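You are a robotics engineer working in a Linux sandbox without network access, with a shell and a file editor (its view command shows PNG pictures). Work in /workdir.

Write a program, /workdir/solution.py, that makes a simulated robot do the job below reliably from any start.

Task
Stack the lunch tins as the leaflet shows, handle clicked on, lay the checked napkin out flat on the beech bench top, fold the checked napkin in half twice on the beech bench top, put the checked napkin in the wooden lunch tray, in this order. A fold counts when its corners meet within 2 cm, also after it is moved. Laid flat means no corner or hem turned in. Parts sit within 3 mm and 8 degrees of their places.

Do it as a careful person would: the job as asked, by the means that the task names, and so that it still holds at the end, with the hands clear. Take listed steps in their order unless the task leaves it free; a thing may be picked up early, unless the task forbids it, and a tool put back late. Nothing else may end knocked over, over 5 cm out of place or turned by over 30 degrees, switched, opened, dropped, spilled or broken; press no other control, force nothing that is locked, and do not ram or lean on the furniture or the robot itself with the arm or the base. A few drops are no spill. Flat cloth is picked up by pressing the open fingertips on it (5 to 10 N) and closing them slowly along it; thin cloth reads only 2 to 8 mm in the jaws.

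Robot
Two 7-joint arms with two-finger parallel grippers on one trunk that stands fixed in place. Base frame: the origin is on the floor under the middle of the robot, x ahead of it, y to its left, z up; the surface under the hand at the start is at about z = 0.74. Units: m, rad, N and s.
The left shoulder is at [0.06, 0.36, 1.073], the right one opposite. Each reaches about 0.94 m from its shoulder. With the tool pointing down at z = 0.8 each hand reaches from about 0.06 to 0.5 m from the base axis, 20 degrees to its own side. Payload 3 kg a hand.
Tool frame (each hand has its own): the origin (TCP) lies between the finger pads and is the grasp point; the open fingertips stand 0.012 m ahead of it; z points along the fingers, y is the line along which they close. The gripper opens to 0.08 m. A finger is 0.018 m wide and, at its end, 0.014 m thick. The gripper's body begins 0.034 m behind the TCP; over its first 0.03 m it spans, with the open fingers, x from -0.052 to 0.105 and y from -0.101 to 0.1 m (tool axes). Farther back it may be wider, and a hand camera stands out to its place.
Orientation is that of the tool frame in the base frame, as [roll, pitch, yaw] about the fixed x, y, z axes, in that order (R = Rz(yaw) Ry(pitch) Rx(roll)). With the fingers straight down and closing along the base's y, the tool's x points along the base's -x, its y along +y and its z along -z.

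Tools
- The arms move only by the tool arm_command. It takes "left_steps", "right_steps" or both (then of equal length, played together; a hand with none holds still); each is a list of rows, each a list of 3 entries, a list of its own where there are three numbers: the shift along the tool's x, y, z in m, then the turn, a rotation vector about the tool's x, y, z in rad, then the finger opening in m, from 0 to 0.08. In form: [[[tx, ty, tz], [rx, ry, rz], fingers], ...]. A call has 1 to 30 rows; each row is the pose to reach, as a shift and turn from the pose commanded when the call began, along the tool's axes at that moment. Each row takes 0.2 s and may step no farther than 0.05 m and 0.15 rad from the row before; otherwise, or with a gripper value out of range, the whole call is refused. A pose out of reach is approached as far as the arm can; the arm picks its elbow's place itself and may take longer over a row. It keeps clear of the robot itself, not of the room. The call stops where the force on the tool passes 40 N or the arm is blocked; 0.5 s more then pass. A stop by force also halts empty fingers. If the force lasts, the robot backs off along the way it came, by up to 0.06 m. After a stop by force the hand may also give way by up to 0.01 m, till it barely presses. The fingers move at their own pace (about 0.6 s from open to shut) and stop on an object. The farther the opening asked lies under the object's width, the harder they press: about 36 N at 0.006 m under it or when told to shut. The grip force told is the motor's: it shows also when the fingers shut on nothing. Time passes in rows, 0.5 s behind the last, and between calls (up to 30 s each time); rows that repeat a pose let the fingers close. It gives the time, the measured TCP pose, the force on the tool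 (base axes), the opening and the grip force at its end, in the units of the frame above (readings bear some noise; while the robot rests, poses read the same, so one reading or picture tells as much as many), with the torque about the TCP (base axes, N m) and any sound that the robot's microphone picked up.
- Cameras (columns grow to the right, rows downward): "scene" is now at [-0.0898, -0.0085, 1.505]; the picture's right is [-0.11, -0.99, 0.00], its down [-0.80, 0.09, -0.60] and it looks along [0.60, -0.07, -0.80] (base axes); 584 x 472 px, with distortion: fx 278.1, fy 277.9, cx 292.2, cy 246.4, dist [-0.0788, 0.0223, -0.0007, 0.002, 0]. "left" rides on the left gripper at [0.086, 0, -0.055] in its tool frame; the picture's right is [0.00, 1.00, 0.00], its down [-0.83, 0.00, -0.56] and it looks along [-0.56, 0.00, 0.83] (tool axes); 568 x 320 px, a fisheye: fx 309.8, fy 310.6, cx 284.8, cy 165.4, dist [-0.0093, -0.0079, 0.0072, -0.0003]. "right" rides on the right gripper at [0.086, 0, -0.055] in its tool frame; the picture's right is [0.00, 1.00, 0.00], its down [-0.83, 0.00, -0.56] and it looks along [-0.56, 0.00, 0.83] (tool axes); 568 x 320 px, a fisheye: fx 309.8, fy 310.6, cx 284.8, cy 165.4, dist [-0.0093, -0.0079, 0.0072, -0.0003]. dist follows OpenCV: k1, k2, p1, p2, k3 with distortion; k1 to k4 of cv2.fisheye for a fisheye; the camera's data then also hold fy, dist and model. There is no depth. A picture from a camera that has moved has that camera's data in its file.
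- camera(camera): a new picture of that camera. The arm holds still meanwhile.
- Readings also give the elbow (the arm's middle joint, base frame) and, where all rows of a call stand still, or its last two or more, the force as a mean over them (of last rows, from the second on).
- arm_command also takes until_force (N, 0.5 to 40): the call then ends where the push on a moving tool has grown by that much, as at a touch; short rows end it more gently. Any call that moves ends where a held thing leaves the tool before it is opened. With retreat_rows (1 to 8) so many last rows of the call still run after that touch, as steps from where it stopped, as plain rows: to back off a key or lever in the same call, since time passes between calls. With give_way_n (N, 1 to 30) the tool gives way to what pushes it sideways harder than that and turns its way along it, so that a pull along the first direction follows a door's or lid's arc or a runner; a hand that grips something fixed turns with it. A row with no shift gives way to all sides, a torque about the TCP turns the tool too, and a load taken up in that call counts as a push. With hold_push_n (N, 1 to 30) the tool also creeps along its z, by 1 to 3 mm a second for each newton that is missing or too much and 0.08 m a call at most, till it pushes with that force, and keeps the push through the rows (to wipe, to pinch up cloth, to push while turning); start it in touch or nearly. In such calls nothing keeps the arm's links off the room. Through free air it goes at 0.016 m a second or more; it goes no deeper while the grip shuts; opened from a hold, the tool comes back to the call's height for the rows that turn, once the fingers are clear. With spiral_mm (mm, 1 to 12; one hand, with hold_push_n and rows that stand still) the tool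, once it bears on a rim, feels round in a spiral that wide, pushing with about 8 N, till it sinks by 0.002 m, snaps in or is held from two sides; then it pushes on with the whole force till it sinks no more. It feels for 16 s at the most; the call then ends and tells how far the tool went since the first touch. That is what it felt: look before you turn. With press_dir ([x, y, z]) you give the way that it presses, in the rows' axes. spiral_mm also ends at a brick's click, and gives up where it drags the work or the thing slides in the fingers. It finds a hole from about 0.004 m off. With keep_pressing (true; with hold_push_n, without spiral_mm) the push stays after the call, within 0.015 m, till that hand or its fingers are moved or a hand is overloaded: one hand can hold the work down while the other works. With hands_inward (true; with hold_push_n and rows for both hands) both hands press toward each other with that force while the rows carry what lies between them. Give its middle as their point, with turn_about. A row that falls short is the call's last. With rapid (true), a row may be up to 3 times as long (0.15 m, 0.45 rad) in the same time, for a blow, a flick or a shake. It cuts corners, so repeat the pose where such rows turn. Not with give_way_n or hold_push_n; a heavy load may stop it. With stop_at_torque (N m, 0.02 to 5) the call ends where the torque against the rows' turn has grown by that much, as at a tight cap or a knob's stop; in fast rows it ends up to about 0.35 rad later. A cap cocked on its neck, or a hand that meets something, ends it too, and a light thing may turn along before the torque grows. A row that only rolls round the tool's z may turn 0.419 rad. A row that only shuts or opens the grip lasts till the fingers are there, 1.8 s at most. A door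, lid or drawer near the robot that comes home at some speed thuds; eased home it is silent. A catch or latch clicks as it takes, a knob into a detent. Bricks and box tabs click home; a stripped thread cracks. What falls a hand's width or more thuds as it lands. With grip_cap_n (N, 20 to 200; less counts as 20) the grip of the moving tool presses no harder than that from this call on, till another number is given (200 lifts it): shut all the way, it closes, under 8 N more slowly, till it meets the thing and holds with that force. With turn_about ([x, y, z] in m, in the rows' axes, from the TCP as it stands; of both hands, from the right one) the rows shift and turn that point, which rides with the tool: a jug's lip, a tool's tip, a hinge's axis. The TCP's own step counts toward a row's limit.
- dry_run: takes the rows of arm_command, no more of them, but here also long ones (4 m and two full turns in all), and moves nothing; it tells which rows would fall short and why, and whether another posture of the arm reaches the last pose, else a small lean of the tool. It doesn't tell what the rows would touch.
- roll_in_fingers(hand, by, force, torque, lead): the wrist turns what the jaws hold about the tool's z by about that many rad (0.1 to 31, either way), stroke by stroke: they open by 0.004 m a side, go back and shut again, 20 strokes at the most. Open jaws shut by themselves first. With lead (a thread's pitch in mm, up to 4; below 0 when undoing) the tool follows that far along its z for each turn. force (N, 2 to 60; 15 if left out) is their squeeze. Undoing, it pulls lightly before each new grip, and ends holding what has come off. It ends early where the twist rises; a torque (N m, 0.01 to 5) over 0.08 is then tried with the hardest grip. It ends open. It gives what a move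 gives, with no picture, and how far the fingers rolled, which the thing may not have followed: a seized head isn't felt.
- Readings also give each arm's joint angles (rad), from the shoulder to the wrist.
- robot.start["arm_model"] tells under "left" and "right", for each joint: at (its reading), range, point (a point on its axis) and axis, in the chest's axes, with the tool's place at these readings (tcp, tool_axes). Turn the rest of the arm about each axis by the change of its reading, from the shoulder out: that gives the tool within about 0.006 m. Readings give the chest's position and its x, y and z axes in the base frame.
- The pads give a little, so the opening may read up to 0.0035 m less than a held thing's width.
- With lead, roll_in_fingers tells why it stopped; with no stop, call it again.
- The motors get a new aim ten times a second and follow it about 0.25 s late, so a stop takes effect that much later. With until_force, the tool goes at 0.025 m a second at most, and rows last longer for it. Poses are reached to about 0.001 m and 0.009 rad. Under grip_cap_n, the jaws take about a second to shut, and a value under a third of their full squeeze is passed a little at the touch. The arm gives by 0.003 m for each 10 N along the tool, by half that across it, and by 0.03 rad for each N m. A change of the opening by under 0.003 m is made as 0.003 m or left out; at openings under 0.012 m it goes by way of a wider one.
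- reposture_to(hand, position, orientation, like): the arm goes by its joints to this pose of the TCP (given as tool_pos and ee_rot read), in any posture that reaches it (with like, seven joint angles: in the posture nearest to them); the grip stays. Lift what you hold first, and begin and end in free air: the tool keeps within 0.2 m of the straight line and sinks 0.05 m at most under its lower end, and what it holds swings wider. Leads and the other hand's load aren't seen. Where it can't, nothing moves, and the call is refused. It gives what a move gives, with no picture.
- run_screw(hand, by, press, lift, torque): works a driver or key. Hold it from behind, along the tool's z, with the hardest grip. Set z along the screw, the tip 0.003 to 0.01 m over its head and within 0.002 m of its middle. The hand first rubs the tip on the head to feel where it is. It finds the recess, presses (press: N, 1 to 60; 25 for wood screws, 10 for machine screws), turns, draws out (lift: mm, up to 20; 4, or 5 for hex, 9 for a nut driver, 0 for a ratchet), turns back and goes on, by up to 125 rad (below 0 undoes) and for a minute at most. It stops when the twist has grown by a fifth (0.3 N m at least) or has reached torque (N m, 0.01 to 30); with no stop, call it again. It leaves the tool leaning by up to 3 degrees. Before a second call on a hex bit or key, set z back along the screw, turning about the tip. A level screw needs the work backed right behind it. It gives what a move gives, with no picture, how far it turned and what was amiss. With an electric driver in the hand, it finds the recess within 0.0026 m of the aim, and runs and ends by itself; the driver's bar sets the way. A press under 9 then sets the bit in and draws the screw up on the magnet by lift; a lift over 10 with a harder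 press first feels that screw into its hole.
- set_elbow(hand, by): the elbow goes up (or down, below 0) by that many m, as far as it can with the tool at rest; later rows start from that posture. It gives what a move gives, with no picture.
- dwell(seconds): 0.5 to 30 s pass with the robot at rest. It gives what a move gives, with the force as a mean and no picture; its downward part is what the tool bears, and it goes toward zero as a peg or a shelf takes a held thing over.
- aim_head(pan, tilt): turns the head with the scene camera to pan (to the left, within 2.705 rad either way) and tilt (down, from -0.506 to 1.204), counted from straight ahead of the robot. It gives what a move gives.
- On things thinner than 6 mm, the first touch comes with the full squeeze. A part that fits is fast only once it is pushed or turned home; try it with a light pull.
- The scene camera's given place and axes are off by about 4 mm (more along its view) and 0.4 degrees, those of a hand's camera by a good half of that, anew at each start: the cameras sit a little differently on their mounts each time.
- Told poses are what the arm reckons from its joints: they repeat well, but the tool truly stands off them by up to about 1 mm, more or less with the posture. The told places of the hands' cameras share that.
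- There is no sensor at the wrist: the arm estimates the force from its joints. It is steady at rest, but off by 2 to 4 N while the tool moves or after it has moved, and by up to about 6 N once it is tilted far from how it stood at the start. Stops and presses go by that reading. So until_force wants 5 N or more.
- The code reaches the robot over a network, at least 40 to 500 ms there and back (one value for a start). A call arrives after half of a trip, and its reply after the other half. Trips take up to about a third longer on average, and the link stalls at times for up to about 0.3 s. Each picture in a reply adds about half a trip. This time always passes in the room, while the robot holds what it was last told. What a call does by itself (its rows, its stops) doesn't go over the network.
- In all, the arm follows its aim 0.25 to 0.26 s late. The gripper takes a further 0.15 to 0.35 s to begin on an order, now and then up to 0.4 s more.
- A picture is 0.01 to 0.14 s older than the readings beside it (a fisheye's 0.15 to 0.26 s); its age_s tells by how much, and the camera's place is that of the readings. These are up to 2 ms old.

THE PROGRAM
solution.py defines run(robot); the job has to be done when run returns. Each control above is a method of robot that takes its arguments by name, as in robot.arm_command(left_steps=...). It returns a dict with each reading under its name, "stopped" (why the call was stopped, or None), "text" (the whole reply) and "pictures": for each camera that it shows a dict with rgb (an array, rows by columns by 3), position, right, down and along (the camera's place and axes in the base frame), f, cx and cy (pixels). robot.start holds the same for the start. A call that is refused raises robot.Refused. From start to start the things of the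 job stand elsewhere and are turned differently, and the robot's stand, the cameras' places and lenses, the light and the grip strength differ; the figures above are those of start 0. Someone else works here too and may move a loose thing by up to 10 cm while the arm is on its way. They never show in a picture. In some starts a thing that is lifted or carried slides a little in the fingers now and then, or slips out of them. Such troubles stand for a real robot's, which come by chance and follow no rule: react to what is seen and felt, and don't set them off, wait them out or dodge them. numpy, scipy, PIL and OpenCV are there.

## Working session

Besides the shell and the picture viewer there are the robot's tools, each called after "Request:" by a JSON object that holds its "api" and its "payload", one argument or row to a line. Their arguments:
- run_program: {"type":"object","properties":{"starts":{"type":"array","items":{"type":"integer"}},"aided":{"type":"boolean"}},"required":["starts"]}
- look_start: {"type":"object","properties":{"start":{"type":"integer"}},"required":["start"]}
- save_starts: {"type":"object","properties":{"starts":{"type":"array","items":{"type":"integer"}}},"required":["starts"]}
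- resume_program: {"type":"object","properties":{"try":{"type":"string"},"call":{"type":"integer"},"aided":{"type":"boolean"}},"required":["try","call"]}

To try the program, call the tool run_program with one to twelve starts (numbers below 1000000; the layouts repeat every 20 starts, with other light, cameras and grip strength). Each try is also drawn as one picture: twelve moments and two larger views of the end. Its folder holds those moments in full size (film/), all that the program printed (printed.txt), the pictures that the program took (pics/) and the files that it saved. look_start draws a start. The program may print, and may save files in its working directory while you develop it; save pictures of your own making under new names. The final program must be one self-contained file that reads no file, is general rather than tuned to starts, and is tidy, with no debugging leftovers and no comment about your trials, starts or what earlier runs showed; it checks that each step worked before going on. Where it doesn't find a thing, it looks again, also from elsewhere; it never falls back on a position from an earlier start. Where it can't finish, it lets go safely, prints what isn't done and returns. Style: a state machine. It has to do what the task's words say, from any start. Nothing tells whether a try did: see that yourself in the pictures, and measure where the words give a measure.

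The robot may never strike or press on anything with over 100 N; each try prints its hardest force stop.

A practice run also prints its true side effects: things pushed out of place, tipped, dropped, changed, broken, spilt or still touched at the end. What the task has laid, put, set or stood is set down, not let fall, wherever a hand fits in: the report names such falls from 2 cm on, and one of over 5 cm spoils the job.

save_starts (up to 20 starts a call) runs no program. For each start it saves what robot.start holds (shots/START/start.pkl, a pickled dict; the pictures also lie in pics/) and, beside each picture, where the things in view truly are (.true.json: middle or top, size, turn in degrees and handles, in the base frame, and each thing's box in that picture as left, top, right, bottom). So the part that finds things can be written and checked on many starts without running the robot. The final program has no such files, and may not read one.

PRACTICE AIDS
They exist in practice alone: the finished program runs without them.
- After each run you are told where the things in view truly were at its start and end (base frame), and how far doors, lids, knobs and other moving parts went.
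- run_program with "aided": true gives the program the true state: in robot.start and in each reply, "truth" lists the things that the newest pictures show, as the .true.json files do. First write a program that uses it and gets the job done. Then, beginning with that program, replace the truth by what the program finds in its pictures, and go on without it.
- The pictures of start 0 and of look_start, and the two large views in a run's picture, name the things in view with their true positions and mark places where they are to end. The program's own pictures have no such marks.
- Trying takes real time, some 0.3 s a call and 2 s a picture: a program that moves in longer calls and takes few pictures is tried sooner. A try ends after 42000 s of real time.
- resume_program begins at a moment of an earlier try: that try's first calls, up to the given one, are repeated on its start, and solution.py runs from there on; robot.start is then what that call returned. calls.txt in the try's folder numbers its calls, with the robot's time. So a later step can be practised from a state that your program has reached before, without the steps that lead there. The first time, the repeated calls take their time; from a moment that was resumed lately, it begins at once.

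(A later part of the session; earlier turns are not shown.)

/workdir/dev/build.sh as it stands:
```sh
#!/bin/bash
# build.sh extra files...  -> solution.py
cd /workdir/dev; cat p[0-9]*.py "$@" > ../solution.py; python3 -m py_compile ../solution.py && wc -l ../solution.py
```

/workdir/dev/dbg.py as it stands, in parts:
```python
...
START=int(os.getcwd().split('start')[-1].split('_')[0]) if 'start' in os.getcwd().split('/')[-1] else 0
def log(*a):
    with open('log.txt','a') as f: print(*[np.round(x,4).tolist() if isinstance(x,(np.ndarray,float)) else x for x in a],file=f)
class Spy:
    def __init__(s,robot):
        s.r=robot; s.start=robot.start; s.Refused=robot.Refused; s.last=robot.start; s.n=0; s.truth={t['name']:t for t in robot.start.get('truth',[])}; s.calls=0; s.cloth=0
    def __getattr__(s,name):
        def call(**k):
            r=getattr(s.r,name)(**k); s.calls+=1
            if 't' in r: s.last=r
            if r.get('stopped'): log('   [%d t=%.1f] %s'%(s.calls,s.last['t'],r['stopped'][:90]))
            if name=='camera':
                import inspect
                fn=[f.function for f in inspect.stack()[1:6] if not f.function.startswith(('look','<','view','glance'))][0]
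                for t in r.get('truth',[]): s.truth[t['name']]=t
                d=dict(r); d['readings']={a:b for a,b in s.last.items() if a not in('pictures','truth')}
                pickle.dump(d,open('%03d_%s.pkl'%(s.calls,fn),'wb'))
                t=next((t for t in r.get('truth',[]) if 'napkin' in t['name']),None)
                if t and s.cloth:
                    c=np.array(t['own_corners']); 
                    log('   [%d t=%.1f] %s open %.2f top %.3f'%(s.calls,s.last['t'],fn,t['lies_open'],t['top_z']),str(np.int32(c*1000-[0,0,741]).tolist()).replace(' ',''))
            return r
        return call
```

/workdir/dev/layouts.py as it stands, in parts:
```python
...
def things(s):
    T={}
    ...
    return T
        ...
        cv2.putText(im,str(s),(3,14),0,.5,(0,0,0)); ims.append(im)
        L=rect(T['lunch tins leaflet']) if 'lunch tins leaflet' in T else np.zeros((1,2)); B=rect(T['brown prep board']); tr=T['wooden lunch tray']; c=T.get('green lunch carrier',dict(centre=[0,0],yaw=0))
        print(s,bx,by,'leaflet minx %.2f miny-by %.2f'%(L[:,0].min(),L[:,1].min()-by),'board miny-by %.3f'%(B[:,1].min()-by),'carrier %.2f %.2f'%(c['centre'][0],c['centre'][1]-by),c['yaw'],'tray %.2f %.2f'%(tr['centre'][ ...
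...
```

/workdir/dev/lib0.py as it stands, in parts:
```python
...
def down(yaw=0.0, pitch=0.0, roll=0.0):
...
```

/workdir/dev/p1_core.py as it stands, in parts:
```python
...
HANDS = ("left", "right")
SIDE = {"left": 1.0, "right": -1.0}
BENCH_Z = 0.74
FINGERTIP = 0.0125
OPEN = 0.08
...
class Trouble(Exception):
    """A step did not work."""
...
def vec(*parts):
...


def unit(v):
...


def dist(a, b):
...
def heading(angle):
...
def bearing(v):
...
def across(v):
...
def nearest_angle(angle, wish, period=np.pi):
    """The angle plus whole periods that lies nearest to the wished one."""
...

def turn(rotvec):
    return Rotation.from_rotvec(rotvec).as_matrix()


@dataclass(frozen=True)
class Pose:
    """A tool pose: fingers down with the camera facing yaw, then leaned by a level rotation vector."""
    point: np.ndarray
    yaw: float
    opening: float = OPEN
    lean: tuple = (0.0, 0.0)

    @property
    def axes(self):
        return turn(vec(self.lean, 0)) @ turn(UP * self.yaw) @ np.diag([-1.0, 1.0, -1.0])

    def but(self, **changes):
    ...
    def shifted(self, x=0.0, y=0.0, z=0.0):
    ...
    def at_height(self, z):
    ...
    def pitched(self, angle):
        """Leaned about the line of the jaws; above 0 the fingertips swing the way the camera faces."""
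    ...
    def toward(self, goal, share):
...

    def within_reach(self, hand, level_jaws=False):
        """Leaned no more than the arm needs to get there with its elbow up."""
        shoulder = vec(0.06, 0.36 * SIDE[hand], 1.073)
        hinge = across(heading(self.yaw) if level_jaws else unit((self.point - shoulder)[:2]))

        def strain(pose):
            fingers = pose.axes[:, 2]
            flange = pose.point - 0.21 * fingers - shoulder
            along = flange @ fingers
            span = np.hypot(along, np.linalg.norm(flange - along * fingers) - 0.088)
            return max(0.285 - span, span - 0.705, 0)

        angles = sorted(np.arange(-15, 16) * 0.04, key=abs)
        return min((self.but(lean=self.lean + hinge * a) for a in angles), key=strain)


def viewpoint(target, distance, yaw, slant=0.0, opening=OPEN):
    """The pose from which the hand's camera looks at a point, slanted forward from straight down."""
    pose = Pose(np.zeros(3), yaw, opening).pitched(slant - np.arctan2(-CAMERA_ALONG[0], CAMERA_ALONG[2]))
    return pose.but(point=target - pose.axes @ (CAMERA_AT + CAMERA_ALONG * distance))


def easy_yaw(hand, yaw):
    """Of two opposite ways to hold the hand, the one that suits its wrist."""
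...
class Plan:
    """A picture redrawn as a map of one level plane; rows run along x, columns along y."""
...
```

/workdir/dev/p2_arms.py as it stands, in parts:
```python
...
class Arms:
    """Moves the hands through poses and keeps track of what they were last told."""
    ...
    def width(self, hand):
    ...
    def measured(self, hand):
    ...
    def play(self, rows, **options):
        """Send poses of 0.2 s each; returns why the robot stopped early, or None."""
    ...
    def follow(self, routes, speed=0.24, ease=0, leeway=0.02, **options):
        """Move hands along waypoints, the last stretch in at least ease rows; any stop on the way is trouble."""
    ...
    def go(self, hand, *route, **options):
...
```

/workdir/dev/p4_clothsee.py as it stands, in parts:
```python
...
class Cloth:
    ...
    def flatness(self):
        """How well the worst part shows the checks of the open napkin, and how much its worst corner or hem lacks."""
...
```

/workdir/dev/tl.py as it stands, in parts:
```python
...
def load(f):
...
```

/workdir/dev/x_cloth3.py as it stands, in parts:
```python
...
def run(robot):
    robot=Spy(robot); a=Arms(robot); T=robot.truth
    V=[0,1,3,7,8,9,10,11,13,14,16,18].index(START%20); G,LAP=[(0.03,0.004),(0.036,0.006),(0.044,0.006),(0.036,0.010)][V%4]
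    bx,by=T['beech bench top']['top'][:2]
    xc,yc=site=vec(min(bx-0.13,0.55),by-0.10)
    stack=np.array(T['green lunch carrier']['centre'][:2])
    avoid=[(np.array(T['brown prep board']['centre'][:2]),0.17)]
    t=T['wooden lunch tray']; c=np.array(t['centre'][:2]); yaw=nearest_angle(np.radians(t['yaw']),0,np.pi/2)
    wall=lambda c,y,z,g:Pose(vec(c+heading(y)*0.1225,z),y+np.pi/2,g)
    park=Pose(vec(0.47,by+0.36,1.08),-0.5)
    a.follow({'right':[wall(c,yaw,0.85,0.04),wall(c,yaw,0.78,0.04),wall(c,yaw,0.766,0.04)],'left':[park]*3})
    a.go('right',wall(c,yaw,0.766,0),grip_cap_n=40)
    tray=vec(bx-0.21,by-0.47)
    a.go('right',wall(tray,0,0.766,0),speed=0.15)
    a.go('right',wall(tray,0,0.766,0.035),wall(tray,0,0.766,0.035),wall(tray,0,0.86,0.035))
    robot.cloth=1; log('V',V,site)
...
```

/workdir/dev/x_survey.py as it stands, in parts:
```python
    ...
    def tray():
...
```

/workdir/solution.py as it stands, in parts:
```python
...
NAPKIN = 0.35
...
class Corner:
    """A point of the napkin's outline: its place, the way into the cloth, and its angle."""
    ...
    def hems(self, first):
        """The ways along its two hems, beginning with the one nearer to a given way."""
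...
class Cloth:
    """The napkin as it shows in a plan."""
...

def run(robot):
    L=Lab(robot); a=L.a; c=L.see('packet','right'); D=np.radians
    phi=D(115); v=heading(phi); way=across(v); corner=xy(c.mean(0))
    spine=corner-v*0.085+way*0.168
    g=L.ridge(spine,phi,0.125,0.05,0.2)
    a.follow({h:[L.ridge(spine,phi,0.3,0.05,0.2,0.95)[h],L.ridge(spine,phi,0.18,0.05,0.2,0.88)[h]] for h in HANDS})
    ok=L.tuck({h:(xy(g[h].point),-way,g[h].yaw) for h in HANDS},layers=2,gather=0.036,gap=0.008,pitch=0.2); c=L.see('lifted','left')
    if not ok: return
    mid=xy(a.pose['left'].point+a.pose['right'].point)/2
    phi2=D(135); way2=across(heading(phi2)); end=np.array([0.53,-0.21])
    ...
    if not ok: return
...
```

View /workdir/dev/a.png

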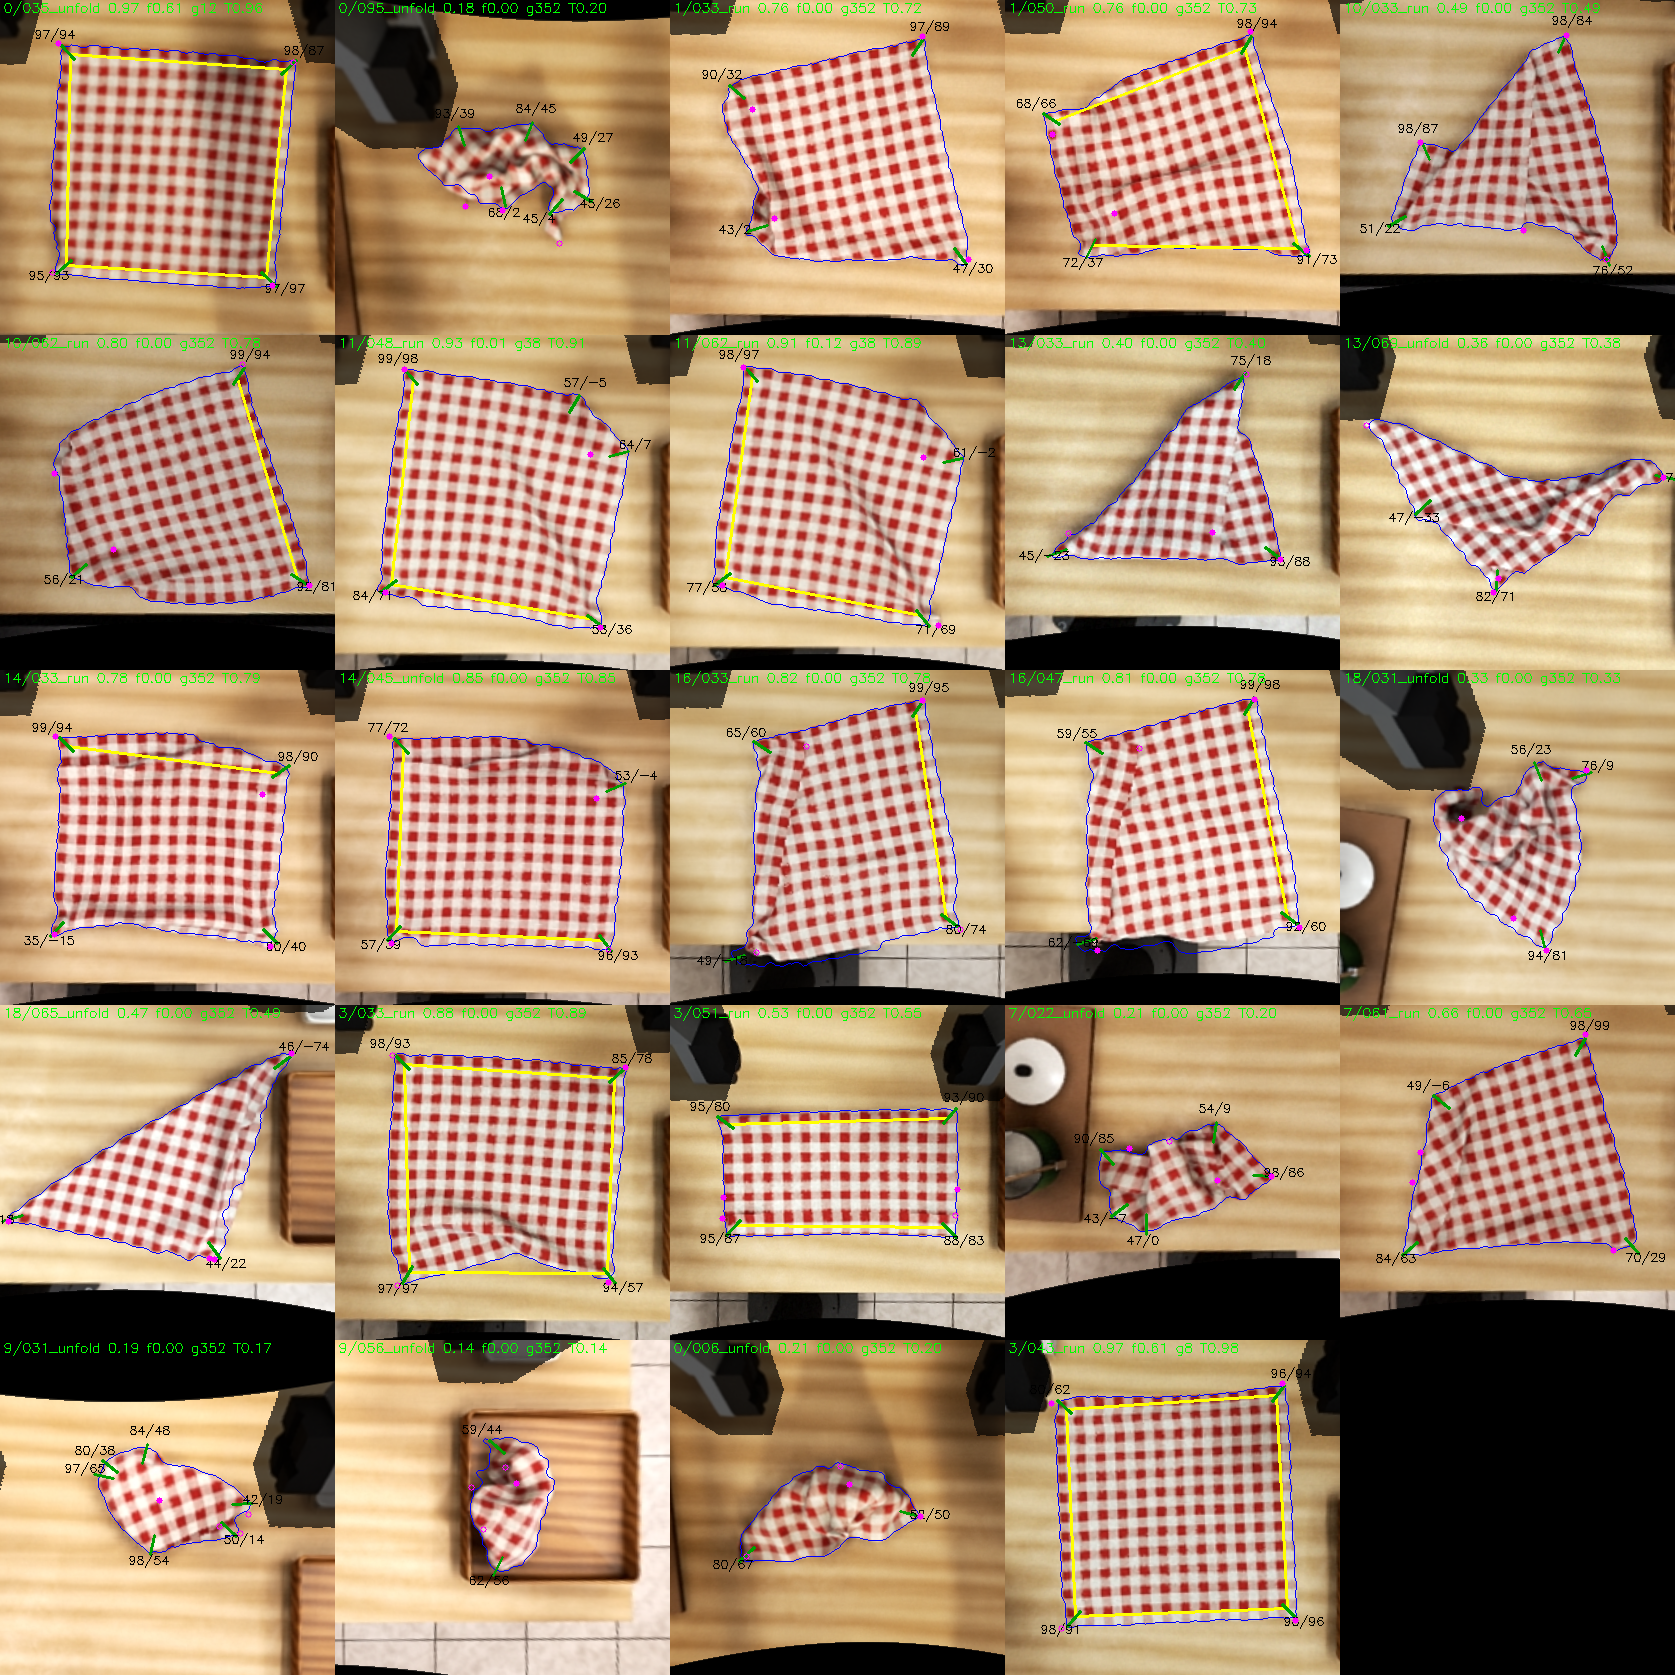

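```bash
cd /workdir/dev; python - <<'E'
import json,glob
for s in (10,11,12):
    t={x['name']:x for x in json.load(open(glob.glob('/workdir/shots/%d/pics/*scene.true.json'%s)[0]))['things']}
    for k in ('lunch tins leaflet','oblong dish','olive soap','wooden lunch tray','green lunch carrier','wooden carrier handle'): print({a:b for a,b in t[k].items() if a not in('box',)}) if k in t and s==10 else 0
s=open('p1_core.py').read()
s=s.replace('''def turn(rotvec):
    return Rotation.from_rotvec(rotvec).as_matrix()
''','''def turn(rotvec):
    return cv2.Rodrigues(np.asarray(rotvec, float))[0]


def best(options, margin, enough=0.02):
    """The first option that has enough margin, else the one with most, and its margin."""
    rated = []
    for option in options:
        rated.append((option, margin(option)))
        if rated[-1][1] >= enough:
            break
    if not rated:
        raise Trouble("there is no way to do it")
    return max(rated, key=lambda entry: entry[1])
''')
a=s.index('    def within_reach('); b=s.index('def viewpoint(')
s=s[:a]+'''    def reach(self, hand):
        """How far the arm, with its elbow up, stays from being too folded or too stretched."""
        fingers = self.axes[:, 2]
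        flange = self.point - 0.21 * fingers - SHOULDER[hand]
        along = flange @ fingers
        span = np.hypot(along, np.linalg.norm(flange - along * fingers) - 0.088)
        return min(span - 0.275, 0.71 - span)

    def within_reach(self, hand, most=0.7):
        """Leaned toward or away from the shoulder no more than the arm needs."""
        hinge = across(unit((self.point - SHOULDER[hand])[:2]))
        angles = sorted(np.arange(-most, most + 0.01, 0.05), key=abs)
        leaned = (self.but(lean=self.lean + hinge * angle) for angle in [0.0] + angles)
        return best(leaned, lambda pose: pose.reach(hand), 0.01)[0]


def pair(middle, angle, span, z, opening=0.0, pitch=0.0):
    """Poses of both hands on a line that runs from right to left at an angle, cameras outward."""
    return {hand: Pose(vec(middle + SIDE[hand] * heading(angle) * span / 2, z), angle - np.pi * (hand == "left"),
                       opening).pitched(pitch) for hand in HANDS}


'''+s[b:]
s=s.replace('BENCH_Z = 0.74\n','SHOULDER = {hand: np.array([0.06, 0.36 * SIDE[hand], 1.073]) for hand in HANDS}\nBENCH_Z = 0.74\n')
open('p1_core.py','w').write(s)
E
cat > p3_room.py <<'E'


# ---------------------------------------------------------------- the room

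TRAY_HALF = 0.125
TRAY_FLOOR = 0.745
BOARD_HALF = 0.16
BOARD_Z = 0.752
HAND_BALLS = np.array([[0, 0, -0.005, 0.025], [0, 0.075, -0.06, 0.035], [0, -0.075, -0.06, 0.035], [0, 0, -0.07, 0.05],
                       [0.086, 0, -0.055, 0.028], [0, 0, -0.15, 0.06]])


@dataclass(frozen=True)
class Square:
    centre: np.ndarray
    yaw: float
    half: float

    def gap(self, points):
        """Distances of points from the square, below 0 inside it."""
        way = heading(self.yaw)
        beyond = np.abs((points - self.centre) @ np.array([way, across(way)]).T) - self.half
        return np.linalg.norm(np.maximum(beyond, 0), axis=-1) + np.minimum(beyond.max(-1), 0)

    def rim(self):
        return rectangle(self.centre, self.yaw, 2 * self.half, 2 * self.half)


def rectangle(centre, angle, length, width):
    """Points along the sides of a rectangle whose length lies at an angle."""
    a, b = heading(angle) * length / 2, across(heading(angle)) * width / 2
    corners = centre + np.array([a + b, a - b, -a - b, b - a, a + b])
    return np.vstack([np.linspace(p, q, 6, endpoint=False) for p, q in zip(corners, corners[1:])])


@dataclass
class Room:
    """The bench's near and right edges and what stands on it; posts are rows of x, y, radius and top."""
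    near: float
    right: float
    board: Square
    tray: Square
    posts: np.ndarray

    def floor_gap(self, points, tray=True):
        """The least distance of points on the bench from its edges and from the things on it."""
        gaps = [points[:, 0] - self.near, points[:, 1] - self.right, self.board.gap(points),
                np.linalg.norm(points[:, None] - self.posts[:, :2], axis=-1) - self.posts[:, 2]]
        return min(gap.min() for gap in gaps + [self.tray.gap(points)] * tray)

    def level(self, xy):
        """The height of the surface at a place."""
        return BOARD_Z if self.board.gap(xy) < 0.03 else TRAY_FLOOR if self.tray.gap(xy) < 0 else BENCH_Z

    def clearance(self, pose):
        """How far a hand stays from the things that stand up from the bench."""
        balls = pose.point + HAND_BALLS[:, :3] @ pose.axes.T
        beside = np.linalg.norm(balls[:, None, :2] - self.posts[:, :2], axis=-1) - self.posts[:, 2]
        return (np.maximum(beside, balls[:, 2:] - self.posts[:, 3]) - HAND_BALLS[:, 3:]).min()

    def ease(self, poses):
        """The least margin that hands have to the limits of their arms and wrists and to things."""
        margins = []
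        for hand, pose in poses.items():
            twist = SIDE[hand] * (pose.yaw - bearing(pose.point - SHOULDER[hand]))
            margins += [pose.reach(hand), 0.1 * min(1.9 - twist, twist + 3.45), self.clearance(pose)]
        return min(margins)
E
cat >> p2_arms.py <<'E'

    def travel(self, goals, room, **options):
        """Up, across and down to poses, high enough to pass over whatever stands in the way."""
        for height in (0.85, 0.98, 1.1):
            routes = {}
            for hand, goal in goals.items():
                ends = self.pose[hand], goal
                routes[hand] = [p.at_height(max(p.point[2], height)).within_reach(hand) for p in ends] + [goal]
            if all(room.clearance(a.toward(b, share)) > 0.025
                   for a, b, _ in routes.values() for share in np.linspace(0.1, 0.9, 9)):
                break
        self.follow(routes, **options)
E
cat > p6_napkin.py <<'E'


# ---------------------------------------------------------------- handling the napkin

ONE_LAYER = 0.0012
TWO_LAYERS = 0.0028
CLOSE_PITCH = 0.2
CLOSE_SPAN = 0.125


@dataclass(frozen=True)
class Lay:
    """A way to lay down cloth that hangs from both hands; side tells which way across their line they draw it."""
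    middle: np.ndarray
    angle: float
    side: int
    span: float
    length: float
    pitch: float = 0.0
    extra: float = 0.05
    floor: float = BENCH_Z

    @property
    def way(self):
        return across(heading(self.angle)) * self.side

    def stations(self):
        """Poses of the hands from where the cloth hangs free to where it lies with its middle in place."""
        end, length = self.middle + self.way * self.length / 2, self.length
        path = (length + self.extra, length + 0.02), (length - 0.02, length - 0.04), (0.035, 0.022), (0.0, 0.0)
        stations = [pair(end - self.way * back, self.angle, self.span, self.floor + FINGERTIP + 0.007 + up, 0.0, self.pitch)
                    for back, up in path]
        return [{hand: pose.within_reach(hand, most) for hand, pose in poses.items()}
                for poses, most in zip(stations, (0.6, 0.5, 0.15, 0.1))]

    def footprint(self, width):
        return rectangle(self.middle - self.way * (self.extra / 2 - 0.015), self.angle, width, self.length + self.extra + 0.02)


class Napkin:
    """Lays the napkin out, folds it and puts it in the tray."""

    def __init__(self, arms, room):
        self.arms, self.room = arms, room
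        board_edge = room.board.rim()[:, 1].min()
        self.site = vec(max(0.565, room.near + 0.24), min(board_edge - 0.25, room.right + 0.52))
        self.last_seen = self.site
        self.rest = Pose(vec(0.45, self.site[1] + 0.45, 1.1), -0.5)
        self.openings = 0
        self.last_lay = None

    # ------------------------------------------------------------ looking

    def glance(self, hand, at, half, cell=0.0012):
        return Cloth(Plan(self.arms.look(hand), at, half, self.room.level(at) + 0.002, cell))

    def look(self, at=None, distance=0.58):
        """The whole napkin from above; if it is cut off or missing, from other places too."""
        places = [self.last_seen if at is None else at, self.site, self.room.tray.centre, self.site + (-0.15, 0.15),
                  self.site + (0.15, 0.0)]
        cloth = None
        for attempt in range(7):
            place = places.pop(0)
            view = viewpoint(vec(place + (0.07 * distance, 0), BENCH_Z), distance, 0.0, 0.1).within_reach("right")
            self.arms.travel({"right": view, "left": self.rest}, self.room, leeway=0.2)
            cloth = self.glance("right", place, 0.55 * distance, distance / 400)
            if cloth.area and (not cloth.cut.any() or attempt >= 2):
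                self.last_seen = cloth.middle
                return cloth
            if cloth.area:
                places.insert(0, cloth.middle + (0.02 * attempt, 0))
            distance = min(distance * 1.25, 0.62)
            if not places:
                break
        raise Trouble("the napkin is not to be seen")

    # ------------------------------------------------------------ taking and laying

    def holds(self, hand, least=ONE_LAYER):
        return self.arms.pose[hand].opening == 0 and least < self.arms.width(hand) < 0.03

    def pinch(self, grips, layers=1, inward=None):
        """Press the open fingertips on the cloth, shut them and lift; with inward, the inner finger stays put."""
        arms = self.arms
        grips = {hand: grip.at_height(self.room.level(grip.point[:2]) + FINGERTIP + 0.0015 + 0.0012 * layers
                                      + 0.009 * np.hypot(*grip.lean)) for hand, grip in grips.items()}
        arms.travel({hand: grip.shifted(z=0.085) for hand, grip in grips.items()}, self.room)
        arms.follow({hand: [grip.shifted(z=0.03), grip.shifted(z=0.011), grip] for hand, grip in grips.items()}, ease=3)
        rows = {hand: [grip] * 4 + [grip.but(opening=0.0)] for hand, grip in grips.items()}
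        if inward is not None:
            rows = {hand: [grip] * 4 + [grip.but(opening=grip.opening * (1 - k)).shifted(*inward * grip.opening * k / 2)
                                        for k in (0.2, 0.4, 0.6, 0.8, 1, 1, 1, 1, 1)] for hand, grip in grips.items()}
        arms.play(rows, hold_push_n=8, grip_cap_n=25)
        if max(arms.width(hand) for hand in grips) > 0.008:
            arms.play({hand: [arms.pose[hand].but(opening=0.0)] * 3 for hand in grips})
        arms.play(arms.rows({hand: [arms.pose[hand].but(opening=0.0).shifted(z=z) for z in (0.015, 0.04)]
                             for hand in grips}, 0.13))
        return all(self.holds(hand) for hand in grips)

    def hem_grip(self, hand, spot, inward, yaw, layers=1, gather=0.034):
        """A grip across an edge: one finger just outside it on the bench, the other on the cloth."""
        opening = gather + 0.007
        roll = -0.0012 * layers / (opening + 0.009) * across(inward)
        return Pose(vec(spot + inward * (opening / 2 - 0.007), 0), nearest_angle(yaw, -SIDE[hand] * 1.5, 2 * np.pi),
                    opening, roll)

    def corner_grip(self, hand, corner, depth, opening):
        spot = corner.tip + corner.inward * depth
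        return Pose(vec(spot, self.room.level(spot) + FINGERTIP), easy_yaw(hand, bearing(corner.inward)), opening)

    def release(self, hands):
        arms = self.arms
        arms.play({hand: [arms.pose[hand].but(opening=0.03)] * 2 for hand in hands})
        arms.follow({hand: [arms.pose[hand].shifted(z=z) for z in (0.03, 0.09)] for hand in hands}, leeway=0.2)

    def put_back(self, hands):
        """Set down what was only just lifted."""
        self.arms.follow({hand: [self.arms.pose[hand].shifted(z=-0.031)] for hand in hands}, ease=3)
        self.release(hands)

    def let_go(self):
        """After trouble: lower what is still held onto the free bench and open the hands."""
        arms = self.arms
        holding = [hand for hand in HANDS if self.holds(hand)]
        for hand in HANDS:
            if hand not in holding:
                pose = arms.measured(hand).but(opening=0.04)
                aside = pose.at_height(max(pose.point[2], 1.05))
                arms.go(hand, pose, aside, aside.shifted(y=0.12 * SIDE[hand]).within_reach(hand), leeway=1)
        if holding:
            shift = self.site - np.mean([arms.pose[hand].point[:2] for hand in holding], 0)
            high = {hand: arms.pose[hand].at_height(max(arms.pose[hand].point[2], 1.0)) for hand in holding}
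            low = {hand: pose.shifted(*shift).but(lean=(0.0, 0.0)) for hand, pose in high.items()}
            arms.follow({hand: [high[hand], low[hand], low[hand].at_height(0.79)] for hand in holding}, leeway=1)
            self.release(holding)
        self.last_seen = self.site

    def plan_lay(self, wish, width, sides, leeway=0.3):
        """The lay nearest to the wished one that suits both arms and leaves the cloth on the free bench."""
        def margin(lay):
            gap = self.room.floor_gap(lay.footprint(width))
            return gap if gap < -0.02 else min([gap] + [self.room.ease(poses) + 0.01 for poses in lay.stations()])

        changes = product(np.arange(-4, 5) * 0.02, np.arange(-4, 5) * 0.02, np.arange(-2, 3) * leeway / 2, sides)
        changes = sorted(changes, key=lambda c: np.hypot(c[0], c[1]) + 0.15 * abs(c[2]))
        return best((replace(wish, middle=wish.middle + (x, y), angle=wish.angle + twist, side=side)
                     for x, y, twist, side in changes), margin)[0]

    def lay(self, lay, hands=HANDS):
        """Lift the cloth in both hands till it hangs, draw it down onto its place, and open the hands."""
        arms = self.arms
        stations = lay.stations()
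        left, right = (arms.pose[hand].point for hand in HANDS)
        middle, span = (left + right) / 2, dist(left, right)
        angle = nearest_angle(bearing(left - right), np.pi / 2, 2 * np.pi)
        goal = (stations[0]["left"].point + stations[0]["right"].point) / 2
        top = max(goal[2], middle[2])
        route = [{hand: arms.pose[hand].at_height(middle[2] + min(0.14, top - middle[2])) for hand in HANDS}]
        for share in (0.25, 0.5, 0.75):
            z = min(top, route[0]["left"].point[2] + 0.5 * share)
            poses = pair(middle[:2] + (goal - middle)[:2] * share, angle + (lay.angle - angle) * share,
                         span + (lay.span - span) * share, z, 0.0, lay.pitch)
            route.append({hand: pose.within_reach(hand, 0.4) for hand, pose in poses.items()})
        arms.follow({hand: [poses[hand] for poses in route + stations[:1]] for hand in HANDS}, leeway=0.03)
        if not all(self.holds(hand) for hand in HANDS):
            raise Trouble("the napkin slipped")
        arms.follow({hand: [poses[hand] for poses in stations[1:]] for hand in HANDS}, ease=3, leeway=0.03)
        self.release(hands)
        self.last_lay, self.last_seen = lay, lay.middle

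    def spread(self, side, span):
        """Lay the napkin out from the two neighbouring corners in the hands."""
        angle = np.pi / 2 + np.clip(-0.1 - self.site[1], 0, 0.2)
        self.lay(self.plan_lay(Lay(self.site, angle, side, span, 0.33, extra=0.06), NAPKIN, [side]))

    # ------------------------------------------------------------ laying it flat

    def hang_out(self, cloth):
        """Lift the napkin by a corner and draw it out along the bench, so that the far corner comes last."""
        arms, room = self.arms, self.room
        corners = sorted(cloth.corners, key=lambda k: 2 * (k.tip[1] - cloth.middle[1]) - k.grade)
        grips = [self.corner_grip("right", corner, 0.034, 0.07) for corner in corners]
        grips += [Pose(vec(cloth.middle, BENCH_Z + FINGERTIP), yaw, 0.06) for yaw in (0.0, np.pi / 2)]
        grips = [grip for grip in grips if room.ease({"right": grip}) > -0.015
                 and grip.point[0] > room.near + 0.02 and abs(room.tray.gap(grip.point[:2])) > 0.055] or grips[-1:]
        self.openings += 1
        if not self.pinch({"right": grips[max(self.openings - 2, 0) % len(grips)]}, layers=2):
            raise Trouble("the napkin was not caught")
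        start, end = vec(max(0.42, room.near + 0.11), self.site[1] + 0.17), self.site + (0.08, -0.33)
        way = unit(end - start)
        path = [Pose(vec(start + way * along, BENCH_Z + up), bearing(-way), 0.0).within_reach("right")
                for along, up in ((0.08, 0.45), (0.0, 0.51), (0.07, 0.41), (0.25, 0.35), (0.46, 0.17), (0.53, 0.13))]
        arms.go("right", arms.pose["right"].shifted(z=0.12), *path, leeway=0.05)
        if not self.holds("right"):
            raise Trouble("the napkin slipped")
        return start + way * 0.12, way

    def take_far_end(self, near, way):
        """The left hand takes the end of the drawn-out napkin; gives the length between the hands."""
        held = self.arms.pose["right"].point
        for attempt in range(3):
            view = viewpoint(vec(near, BENCH_Z), 0.34, bearing(way), 0.25).within_reach("left")
            self.arms.travel({"left": view}, self.room, leeway=0.1)
            cloth = self.glance("left", near, 0.22)
            if not cloth.area:
                near = near + way * 0.08
                continue
            tip = cloth.outline[np.argmin(cloth.outline @ way)]
            ends = [k for k in cloth.corners if (k.tip - tip) @ way < 0.025 and k.inward @ way > 0.5]
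            end = max(ends, key=lambda k: k.grade, default=Corner(tip, way, np.pi / 2, 0))
            grip = self.corner_grip("left", end, 0.03 + 0.006 * attempt, 0.065)
            if self.pinch({"left": grip}):
                return dist(grip.point, held)
            self.release(["left"])
        raise Trouble("the napkin's far end was not caught")

    def take_apex(self, lay):
        """The left hand takes the upper point of the triangle; gives the side to which its hem faces."""
        near = lay.middle - lay.way * 0.08
        held = self.arms.pose["right"].point[:2]
        for attempt in range(3):
            view = viewpoint(vec(near, BENCH_Z), 0.33, -0.8, 0.15).within_reach("left")
            self.arms.travel({"left": view}, self.room, leeway=0.1)
            corners = self.glance("left", near, 0.2).corners
            if not corners:
                break
            apex = max(corners, key=lambda k: 0.05 * k.grade - k.tip @ lay.way)
            hem = max((heading(bearing(apex.inward) + s * apex.angle / 2) for s in (-1, 1)), key=lambda w: w @ (held - apex.tip))
            side = -np.sign(across(-hem) @ apex.inward)
            inward = across(hem) * side
            grip = self.hem_grip("left", apex.tip + hem * 0.016, inward, bearing(hem))
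            if self.pinch({"left": grip}, inward=inward) and (attempt or not self.holds("left", TWO_LAYERS)):
                return side
            self.put_back(["left"])
        raise Trouble("no second corner was caught")

    def open_up(self, cloth):
        """From a heap by way of a triangle to two neighbouring corners."""
        span = min(self.take_far_end(*self.hang_out(cloth)), 0.43)
        lay = self.plan_lay(Lay(self.site - (0.01, 0), np.pi / 2, -1, span, 0.235), span - 0.05, [-1])
        self.lay(lay, ["left"])
        self.spread(self.take_apex(lay), 0.305)

    def hem_grips(self, left, right):
        hem = unit(right.tip - left.tip)
        side = np.sign(across(hem) @ (left.inward + right.inward))
        inward = across(hem) * side
        grips = {"left": self.hem_grip("left", left.tip + hem * 0.016, inward, bearing(hem)),
                 "right": self.hem_grip("right", right.tip - hem * 0.016, inward, bearing(-hem))}
        return {hand: grip.at_height(BENCH_Z + FINGERTIP) for hand, grip in grips.items()}, inward, side

    def lay_again(self, cloth):
        """Lay the napkin anew from its neatest hem; tells whether one was within reach."""
        def margin(option):
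            left, right = (option[0][hand].point[:2] for hand in HANDS)
            return min(self.room.ease(option[0]), left[1] - right[1] + 0.08,
                       self.room.floor_gap(np.array([left, right])) - 0.02)

        for hem in cloth.hems():
            (grips, inward, side), ease = best((self.hem_grips(*ends) for ends in (hem, hem[::-1])), margin, 1)
            if ease > -0.015:
                if self.pinch(grips, inward=inward):
                    self.spread(side, 0.316)
                else:
                    self.put_back(HANDS)
                return True
        return False

    def flatten(self):
        relays = 0
        for _ in range(9):
            cloth = self.look()
            match, lack = cloth.flatness()
            log('flat?', cloth.area / NAPKIN ** 2, match, lack, len(cloth.hems()))
            if match > 0.5 and lack < 0.009:
                return cloth
            if cloth.area > 0.62 * NAPKIN ** 2 and relays < 4 and self.lay_again(cloth):
                relays += 1
            else:
                relays = 0
                self.open_up(cloth)
        raise Trouble("the napkin does not lie flat")

    # ------------------------------------------------------------ folding

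    def fold_once(self, cloth):
        """Pinch a ridge along the middle, lift it so that the halves hang together, and lay them down."""
        quad = cloth.quad()
        middles = (quad + np.roll(quad, 1, 0)) / 2
        lines = [((middles[k] + middles[k - 2]) / 2, nearest_angle(bearing(middles[k] - middles[k - 2]), np.pi / 2),
                  dist(middles[k], middles[k - 2]) - 0.05) for k in (0, 1)]
        lines.sort(key=lambda line: abs(line[1] - np.pi / 2))
        line, _ = best(lines, lambda line: self.room.ease(pair(*line, BENCH_Z + FINGERTIP)), 0)
        if not self.pinch(pair(*line, 0, 0.045)):
            self.put_back(HANDS)
            raise Trouble("the napkin's middle was not caught")
        self.lay(self.plan_lay(Lay(self.site, np.radians(160), 1, line[2], 0.165), NAPKIN, [1, -1], 0.2))
        self.folded(NAPKIN, NAPKIN / 2)

    def folded(self, length, width):
        """The corners of the folded napkin, the first side being a long one; it has to be neat and of that size."""
        cloth = self.look(distance=0.22 + 0.75 * length)
        quad = cloth.quad()
        if quad is not None:
            if dist(quad[0], quad[1]) < dist(quad[1], quad[2]):
                quad = np.roll(quad, 1, 0)
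            excess = np.linalg.norm(quad - np.roll(quad, -1, 0), axis=1) - (length, width, length, width)
            log('folded', excess, cloth.area / (length * width))
            if -0.024 < excess.min() and excess.max() < 0.016 and cloth.area > 0.85 * length * width:
                self.quad = quad
                return quad
        raise Trouble("the fold is not neat")

    def fold_twice(self):
        quad = self.quad
        along = quad[1] + quad[2] - quad[0] - quad[3]
        angle = nearest_angle(bearing(across(along)), 1.3)
        grips = pair(quad.mean(0), angle, CLOSE_SPAN, 0, 0.06, CLOSE_PITCH)
        self.arms.travel(pair(quad.mean(0), angle, 0.25, 0.92, 0.06, CLOSE_PITCH), self.room)
        if not self.pinch(grips, layers=2):
            self.put_back(HANDS)
            raise Trouble("the napkin's middle was not caught")
        log('  w', [self.arms.width(h) for h in HANDS])
        wish = Lay(self.site + (0, 0.15), np.radians(85), 1, CLOSE_SPAN, 0.165, CLOSE_PITCH)
        self.lay(self.plan_lay(wish, NAPKIN / 2, [1, -1], 0.2))
        self.part_hands()
        self.folded(NAPKIN / 2, NAPKIN / 2)

    def part_hands(self):
        self.arms.follow({hand: [self.arms.pose[hand].shifted(y=0.03 * SIDE[hand], z=0.12)] for hand in HANDS}, leeway=0.2)

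    # ------------------------------------------------------------ into the tray

    def tray_lay(self, tray):
        return Lay(tray.centre - across(heading(tray.yaw + np.pi / 2)) * self.last_lay.side * 0.007, tray.yaw + np.pi / 2,
                   self.last_lay.side, CLOSE_SPAN, 0.15, CLOSE_PITCH, 0.015, TRAY_FLOOR + 0.003)

    def tray_place(self):
        """Where beside the folded napkin both hands reach into the tray."""
        def margin(tray):
            gap = min(self.room.floor_gap(tray.rim(), tray=False) + 0.01, tray.gap(self.quad).min() - 0.01)
            return gap if gap < -0.01 else min([gap] + [self.room.ease(p) + 0.01 for p in self.tray_lay(tray).stations()])

        beside = vec(0.47, self.quad[:, 1].min() - TRAY_HALF - 0.035)
        changes = sorted(product(np.arange(-4, 7) * 0.015, np.arange(-2, 2) * 0.015), key=lambda c: np.hypot(*c))
        return best((Square(beside + change, 0.0, TRAY_HALF) for change in changes), margin)[0]

    def put_in_tray(self):
        way = self.last_lay.way
        for attempt in range(3):
            quad = self.folded(NAPKIN / 2, NAPKIN / 2)
            a, b = quad[np.argsort(quad @ way)[2:]]
            angle = nearest_angle(bearing(a - b), np.pi / 2)
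            inward = -across(heading(angle)) * self.last_lay.side
            gather = GATHER + 0.005 * attempt
            grips = {hand: self.hem_grip(hand, pose.point[:2], inward, pose.yaw, 2, gather).pitched(CLOSE_PITCH)
                     for hand, pose in pair((a + b) / 2, angle, CLOSE_SPAN, 0).items()}
            self.arms.travel(pair((a + b) / 2, angle, 0.25, 0.92, 0.05, CLOSE_PITCH), self.room)
            self.pinch(grips, 2, inward)
            log('  w', [self.arms.width(h) for h in HANDS])
            if all(self.holds(hand, TWO_LAYERS) for hand in HANDS):
                break
            self.put_back(HANDS)
            self.part_hands()
        else:
            raise Trouble("not all layers were caught")
        self.lay(self.tray_lay(self.room.tray))
        self.part_hands()
        if self.room.tray.gap(self.folded(NAPKIN / 2, NAPKIN / 2)).max() > 0:
            raise Trouble("the napkin is not inside the tray")
E
cat > x_nap.py <<'E'

def true_room(T):
    bx,by=T['beech bench top']['top'][:2]
    sq=lambda n,h:Square(np.array(T[n]['centre'][:2]),nearest_angle(np.radians(T[n]['yaw']),0,np.pi/2),h)
    posts=[[*T['green lunch carrier']['centre'][:2],0.068,0.925],[bx+0.03,by-0.46,0.055,0.765],[bx+0.03,by-0.40,0.055,0.765],[bx+0.11,by-0.43,0.045,0.77]]
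    if 'lunch tins leaflet' in T:
        t=T['lunch tins leaflet']
        for k in np.linspace(-0.18,0.18,7): posts.append([*(np.array(t['centre'][:2])+heading(np.radians(t['yaw']))*k),0.04,1.01])
    return Room(bx-0.395,by-0.605,sq('brown prep board',BOARD_HALF),sq('wooden lunch tray',TRAY_HALF),np.array(posts))
def slide(a,room,goal,via):
    wall=lambda s,z,g:Pose(vec(s.centre+heading(s.yaw)*0.1225,z),s.yaw+np.pi/2,g)
    a.travel({'right':wall(room.tray,0.79,0.026)},room); a.go('right',wall(room.tray,0.766,0.026),ease=2)
    a.go('right',wall(room.tray,0.766,0),grip_cap_n=40)
    a.go('right',*[wall(s,0.766,0) for s in via+[goal]],speed=0.15)
    a.go('right',wall(goal,0.766,0.022),wall(goal,0.766,0.022),wall(goal,0.85,0.022)); room.tray=goal
GATHER=[0.036,0.043][START%2]
def run(robot):
    robot=Spy(robot); a=Arms(robot); room=true_room(robot.truth); N=Napkin(a,room); home=room.tray
    park=Square(vec(room.near+0.185,room.right+0.135),0.0,TRAY_HALF)
    a.go('left',N.rest); slide(a,room,park,[]); robot.cloth=1; log('site',N.site)
    for n in range(3):
        try:
            if a.reading['t']>230: break
            c=N.flatten(); log('FLAT'); N.fold_once(c); log('FOLD1'); N.fold_twice(); log('FOLD2')
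            g=N.tray_place(); log('tray',g.centre); slide(a,room,g,[replace(g,centre=vec(park.centre[0],g.centre[1]))])
            N.put_in_tray(); log('IN')
            slide(a,room,home,[replace(g,centre=vec(home.centre[0],g.centre[1]))]); N.look(home.centre,0.35); print('done'); return
        except Trouble as e:
            log('TROUBLE',str(e)[:100]); N.let_go()
            if room.tray is not park: break
    print('not done')
E
python - <<'E'
s=open('/workdir/dev/dbg.py').read()
s=s.replace("r=getattr(s.r,name)(**k); s.calls+=1","""if s.last.get('t',0)>LIMIT[0]: print('time limit'); raise Quit()
            r=getattr(s.r,name)(**k); s.calls+=1
            if 'hold_push_n' in k and s.cloth: log('   [%d t=%.0f] press'%(s.calls,r['t']),[(h[0],round(r[h+'_gripper_width']*1000,1),round(r[h+'_tool_pos'][2]*1000-740,1),round(r[h+'_wrist_force'][2])) for h in HANDS if h+'_steps' in k])""")
s=s.replace("class Spy:","LIMIT=[1e9]\nclass Quit(Exception): pass\nclass Spy:")
open('/workdir/dev/dbg.py','w').write(s)
s=open('/workdir/dev/x_nap.py').read()
s=s.replace("def run(robot):","def run(robot):\n    LIMIT[0]=300\n    try: run1(robot)\n    except Quit: pass\ndef run1(robot):")
open('/workdir/dev/x_nap.py','w').write(s)
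E
./build.sh dbg.py x_nap.py
cat > t_plan.py <<'E'
import sys,json,glob,time; sys.path.insert(0,'/workdir')
from solution import *
import solution
for s in range(20):
    T={x['name']:x for x in json.load(open(glob.glob('/workdir/shots/%d/pics/*scene.true.json'%s)[0]))['things']}
    room=true_room(T); room.tray=Square(vec(room.near+0.185,room.right+0.135),0.0,TRAY_HALF); N=Napkin(None,room); t0=time.time()
    out=[]
    def show(l,w): out.append('(%d,%d,%d,%+d g%d e%d)'%(*(l.middle-N.site)*1000,np.degrees(l.angle),l.side,room.floor_gap(l.footprint(w))*1000,min(room.ease(p) for p in l.stations())*1000))
    ang=np.pi/2+np.clip(-0.1-N.site[1],0,0.2)
    show(N.plan_lay(Lay(N.site-(0.01,0),np.pi/2,-1,0.42,0.235),0.37,[-1]),0.37)
    for sd in (1,-1): show(N.plan_lay(Lay(N.site,ang,sd,0.316,0.33,extra=0.06),NAPKIN,[sd]),NAPKIN)
    show(N.plan_lay(Lay(N.site,np.radians(160),1,0.3,0.165),NAPKIN,[1,-1],0.2),NAPKIN)
    l=N.plan_lay(Lay(N.site+(0,0.15),np.radians(85),1,CLOSE_SPAN,0.165,CLOSE_PITCH),NAPKIN/2,[1,-1],0.2); show(l,NAPKIN/2)
    N.last_lay=l; N.quad=rectangle(l.middle,l.angle,0.176,0.176)[::6]; g=N.tray_place()
    out.append('tray %s g%d/%d e%d'%(np.round(g.centre,2),room.floor_gap(g.rim(),False)*1000,g.gap(N.quad).min()*1000,min(room.ease(p) for p in N.tray_lay(g).stations())*1000))
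    print(s,np.round(N.site,2),*out,'%.1fs'%(time.time()-t0))
E
python t_plan.py
```

```text
{'name': 'lunch tins leaflet', 'centre': [0.776, 0.318, 0.873], 'size': [0.42, 0.193, 0.265], 'yaw': -79.0, 'tilt': 0, 'foot_top_z': [0.74, 1.005]}
{'name': 'oblong dish', 'centre': [0.61, -0.46, 0.75], 'size': [0.11, 0.08, 0.02], 'yaw': -90.0, 'tilt': 0, 'foot_top_z': [0.74, 0.76]}
{'name': 'olive soap', 'centre': [0.69, -0.46, 0.754], 'size': [0.066, 0.042, 0.028], 'yaw': -90.0, 'tilt': 0, 'foot_top_z': [0.74, 0.768]}
{'name': 'wooden lunch tray', 'centre': [0.359, -0.342, 0.755], 'size': [0.25, 0.25, 0.03], 'yaw': -98.0, 'tilt': 0, 'foot_top_z': [0.74, 0.77]}
{'name': 'green lunch carrier', 'centre': [0.339, 0.278, 0.831], 'size': [0.12, 0.096, 0.158], 'yaw': -87.0, 'tilt': 0, 'foot_top_z': [0.752, 0.909]}
{'name': 'wooden carrier handle', 'centre': [0.554, 0.426, 0.76], 'size': [0.126, 0.018, 0.016], 'yaw': -92.0, 'tilt': 0, 'foot_top_z': [0.752, 0.768]}
980 ../solution.py
0 [ 0.56 -0.16] (-10,0,90,-1 g75 e14) (0,0,93,+1 g61 e11) (0,0,93,-1 g70 e17) (0,0,160,+1 g102 e25) (0,150,85,+1 g80 e16) tray [ 0.47 -0.27] g51/50 e15 0.0s
1 [ 0.56 -0.12] (-10,0,90,-1 g75 e14) (0,0,90,+1 g81 e14) (0,0,90,-1 g57 e21) (0,0,160,+1 g77 e32) (0,150,85,-1 g47 e27) tray [ 0.47 -0.22] g59/50 e18 0.0s
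2 [ 0.57 -0.21] (-10,0,90,-1 g67 e19) (0,0,96,+1 g31 e13) (20,-19,96,-1 g21 e9) (0,0,160,+1 g37 e49) (0,130,85,+1 g91 e10) tray [ 0.47 -0.34] g10/50 e12 0.3s
3 [ 0.56 -0.12] (-10,0,90,-1 g75 e14) (0,0,90,+1 g59 e14) (-20,0,90,-1 g37 e21) (0,0,160,+1 g77 e32) (0,150,85,+1 g41 e23) tray [ 0.47 -0.22] g59/50 e16 0.0s
4 [ 0.56 -0.21] (-10,0,90,-1 g75 e13) (0,0,96,+1 g63 e11) (0,0,96,-1 g41 e21) (0,0,160,+1 g77 e39) (0,150,85,-1 g46 e13) tray [ 0.47 -0.32] g59/50 e13 0.0s
5 [ 0.56 -0.16] (-10,0,90,-1 g75 e14) (0,0,93,+1 g72 e11) (0,0,93,-1 g49 e21) (0,0,160,+1 g77 e39) (0,150,85,-1 g49 e14) tray [ 0.47 -0.27] g59/50 e17 0.0s
6 [ 0.56 -0.06] (-10,0,90,-1 g75 e14) (0,0,90,+1 g84 e10) (0,0,90,-1 g59 e21) (0,0,160,+1 g77 e10) (0,150,85,+1 g52 e18) tray [ 0.47 -0.17] g59/50 e17 0.0s
7 [ 0.56 -0.21] (-10,0,90,-1 g75 e13) (0,0,96,+1 g63 e11) (0,0,96,-1 g41 e21) (0,0,160,+1 g77 e39) (0,150,85,-1 g52 e20) tray [ 0.47 -0.32] g59/50 e13 0.0s
8 [ 0.57 -0.21] (-10,0,90,-1 g67 e19) (0,0,96,+1 g31 e13) (20,0,96,-1 g21 e10) (0,0,160,+1 g37 e58) (0,150,85,-1 g78 e11) tray [ 0.47 -0.32] g10/50 e13 0.0s
9 [ 0.57 -0.21] (-10,0,90,-1 g67 e19) (0,0,96,+1 g31 e13) (20,0,96,-1 g21 e10) (0,0,160,+1 g37 e44) (0,109,85,-1 g71 e10) tray [ 0.47 -0.36] g10/50 e11 0.1s
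10 [ 0.56 -0.12] (-30,0,90,-1 g75 e14) (0,0,90,+1 g41 e14) (0,0,90,-1 g56 e16) (0,0,160,+1 g120 e32) (0,150,85,-1 g72 e18) tray [ 0.47 -0.22] g30/50 e11 0.0s
11 [ 0.56 -0.16] (-30,19,107,-1 g55 e14) (0,0,93,+1 g20 e11) (-60,-19,93,-1 g39 e10) (0,0,160,+1 g102 e25) (-20,90,85,-1 g64 e18) tray [ 0.47 -0.33] g14/46 e15 0.4s
12 [ 0.57 -0.16] (-10,0,90,-1 g67 e17) (0,0,93,+1 g38 e13) (20,0,93,-1 g29 e14) (0,0,160,+1 g37 e42) (0,150,79,-1 g73 e12) tray [ 0.47 -0.28] g10/61 e17 0.0s
13 [ 0.56 -0.16] (-30,0,90,-1 g75 e14) (0,0,93,+1 g42 e11) (0,0,93,-1 g56 e16) (0,0,160,+1 g102 e25) (0,150,85,-1 g84 e15) tray [ 0.47 -0.27] g51/50 e17 0.0s
14 [ 0.56 -0.12] (-10,0,90,-1 g75 e14) (0,0,90,+1 g81 e14) (0,0,90,-1 g57 e21) (0,0,160,+1 g77 e32) (0,150,85,-1 g46 e13) tray [ 0.47 -0.22] g59/50 e18 0.0s
15 [ 0.56 -0.06] (-10,0,90,-1 g75 e14) (0,0,90,+1 g69 e10) (0,0,90,-1 g84 e21) (0,0,160,+1 g102 e10) (0,150,85,+1 g69 e17) tray [ 0.47 -0.17] g51/50 e17 0.0s
16 [ 0.57 -0.21] (-10,0,90,-1 g67 e19) (0,0,96,+1 g31 e13) (20,0,96,-1 g21 e10) (0,0,160,+1 g37 e44) (20,130,85,-1 g71 e18) tray [ 0.47 -0.34] g10/50 e17 0.0s
17 [ 0.57 -0.16] (-10,0,90,-1 g67 e17) (0,0,93,+1 g38 e13) (20,0,93,-1 g29 e14) (0,0,160,+1 g37 e42) (20,130,85,-1 g66 e11) tray [ 0.47 -0.29] g10/50 e19 0.0s
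18 [ 0.56 -0.26] (-10,0,90,-1 g75 e14) (0,0,99,+1 g55 e10) (0,0,99,-1 g50 e10) (0,0,160,+1 g102 e25) (0,150,85,+1 g49 e24) tray [ 0.47 -0.37] g51/50 e12 0.0s
19 [ 0.56 -0.12] (-10,0,90,-1 g75 e14) (0,0,90,+1 g81 e14) (0,0,90,-1 g57 e21) (0,0,160,+1 g77 e32) (0,150,79,-1 g45 e11) tray [ 0.47 -0.23] g59/53 e17 0.0s
```

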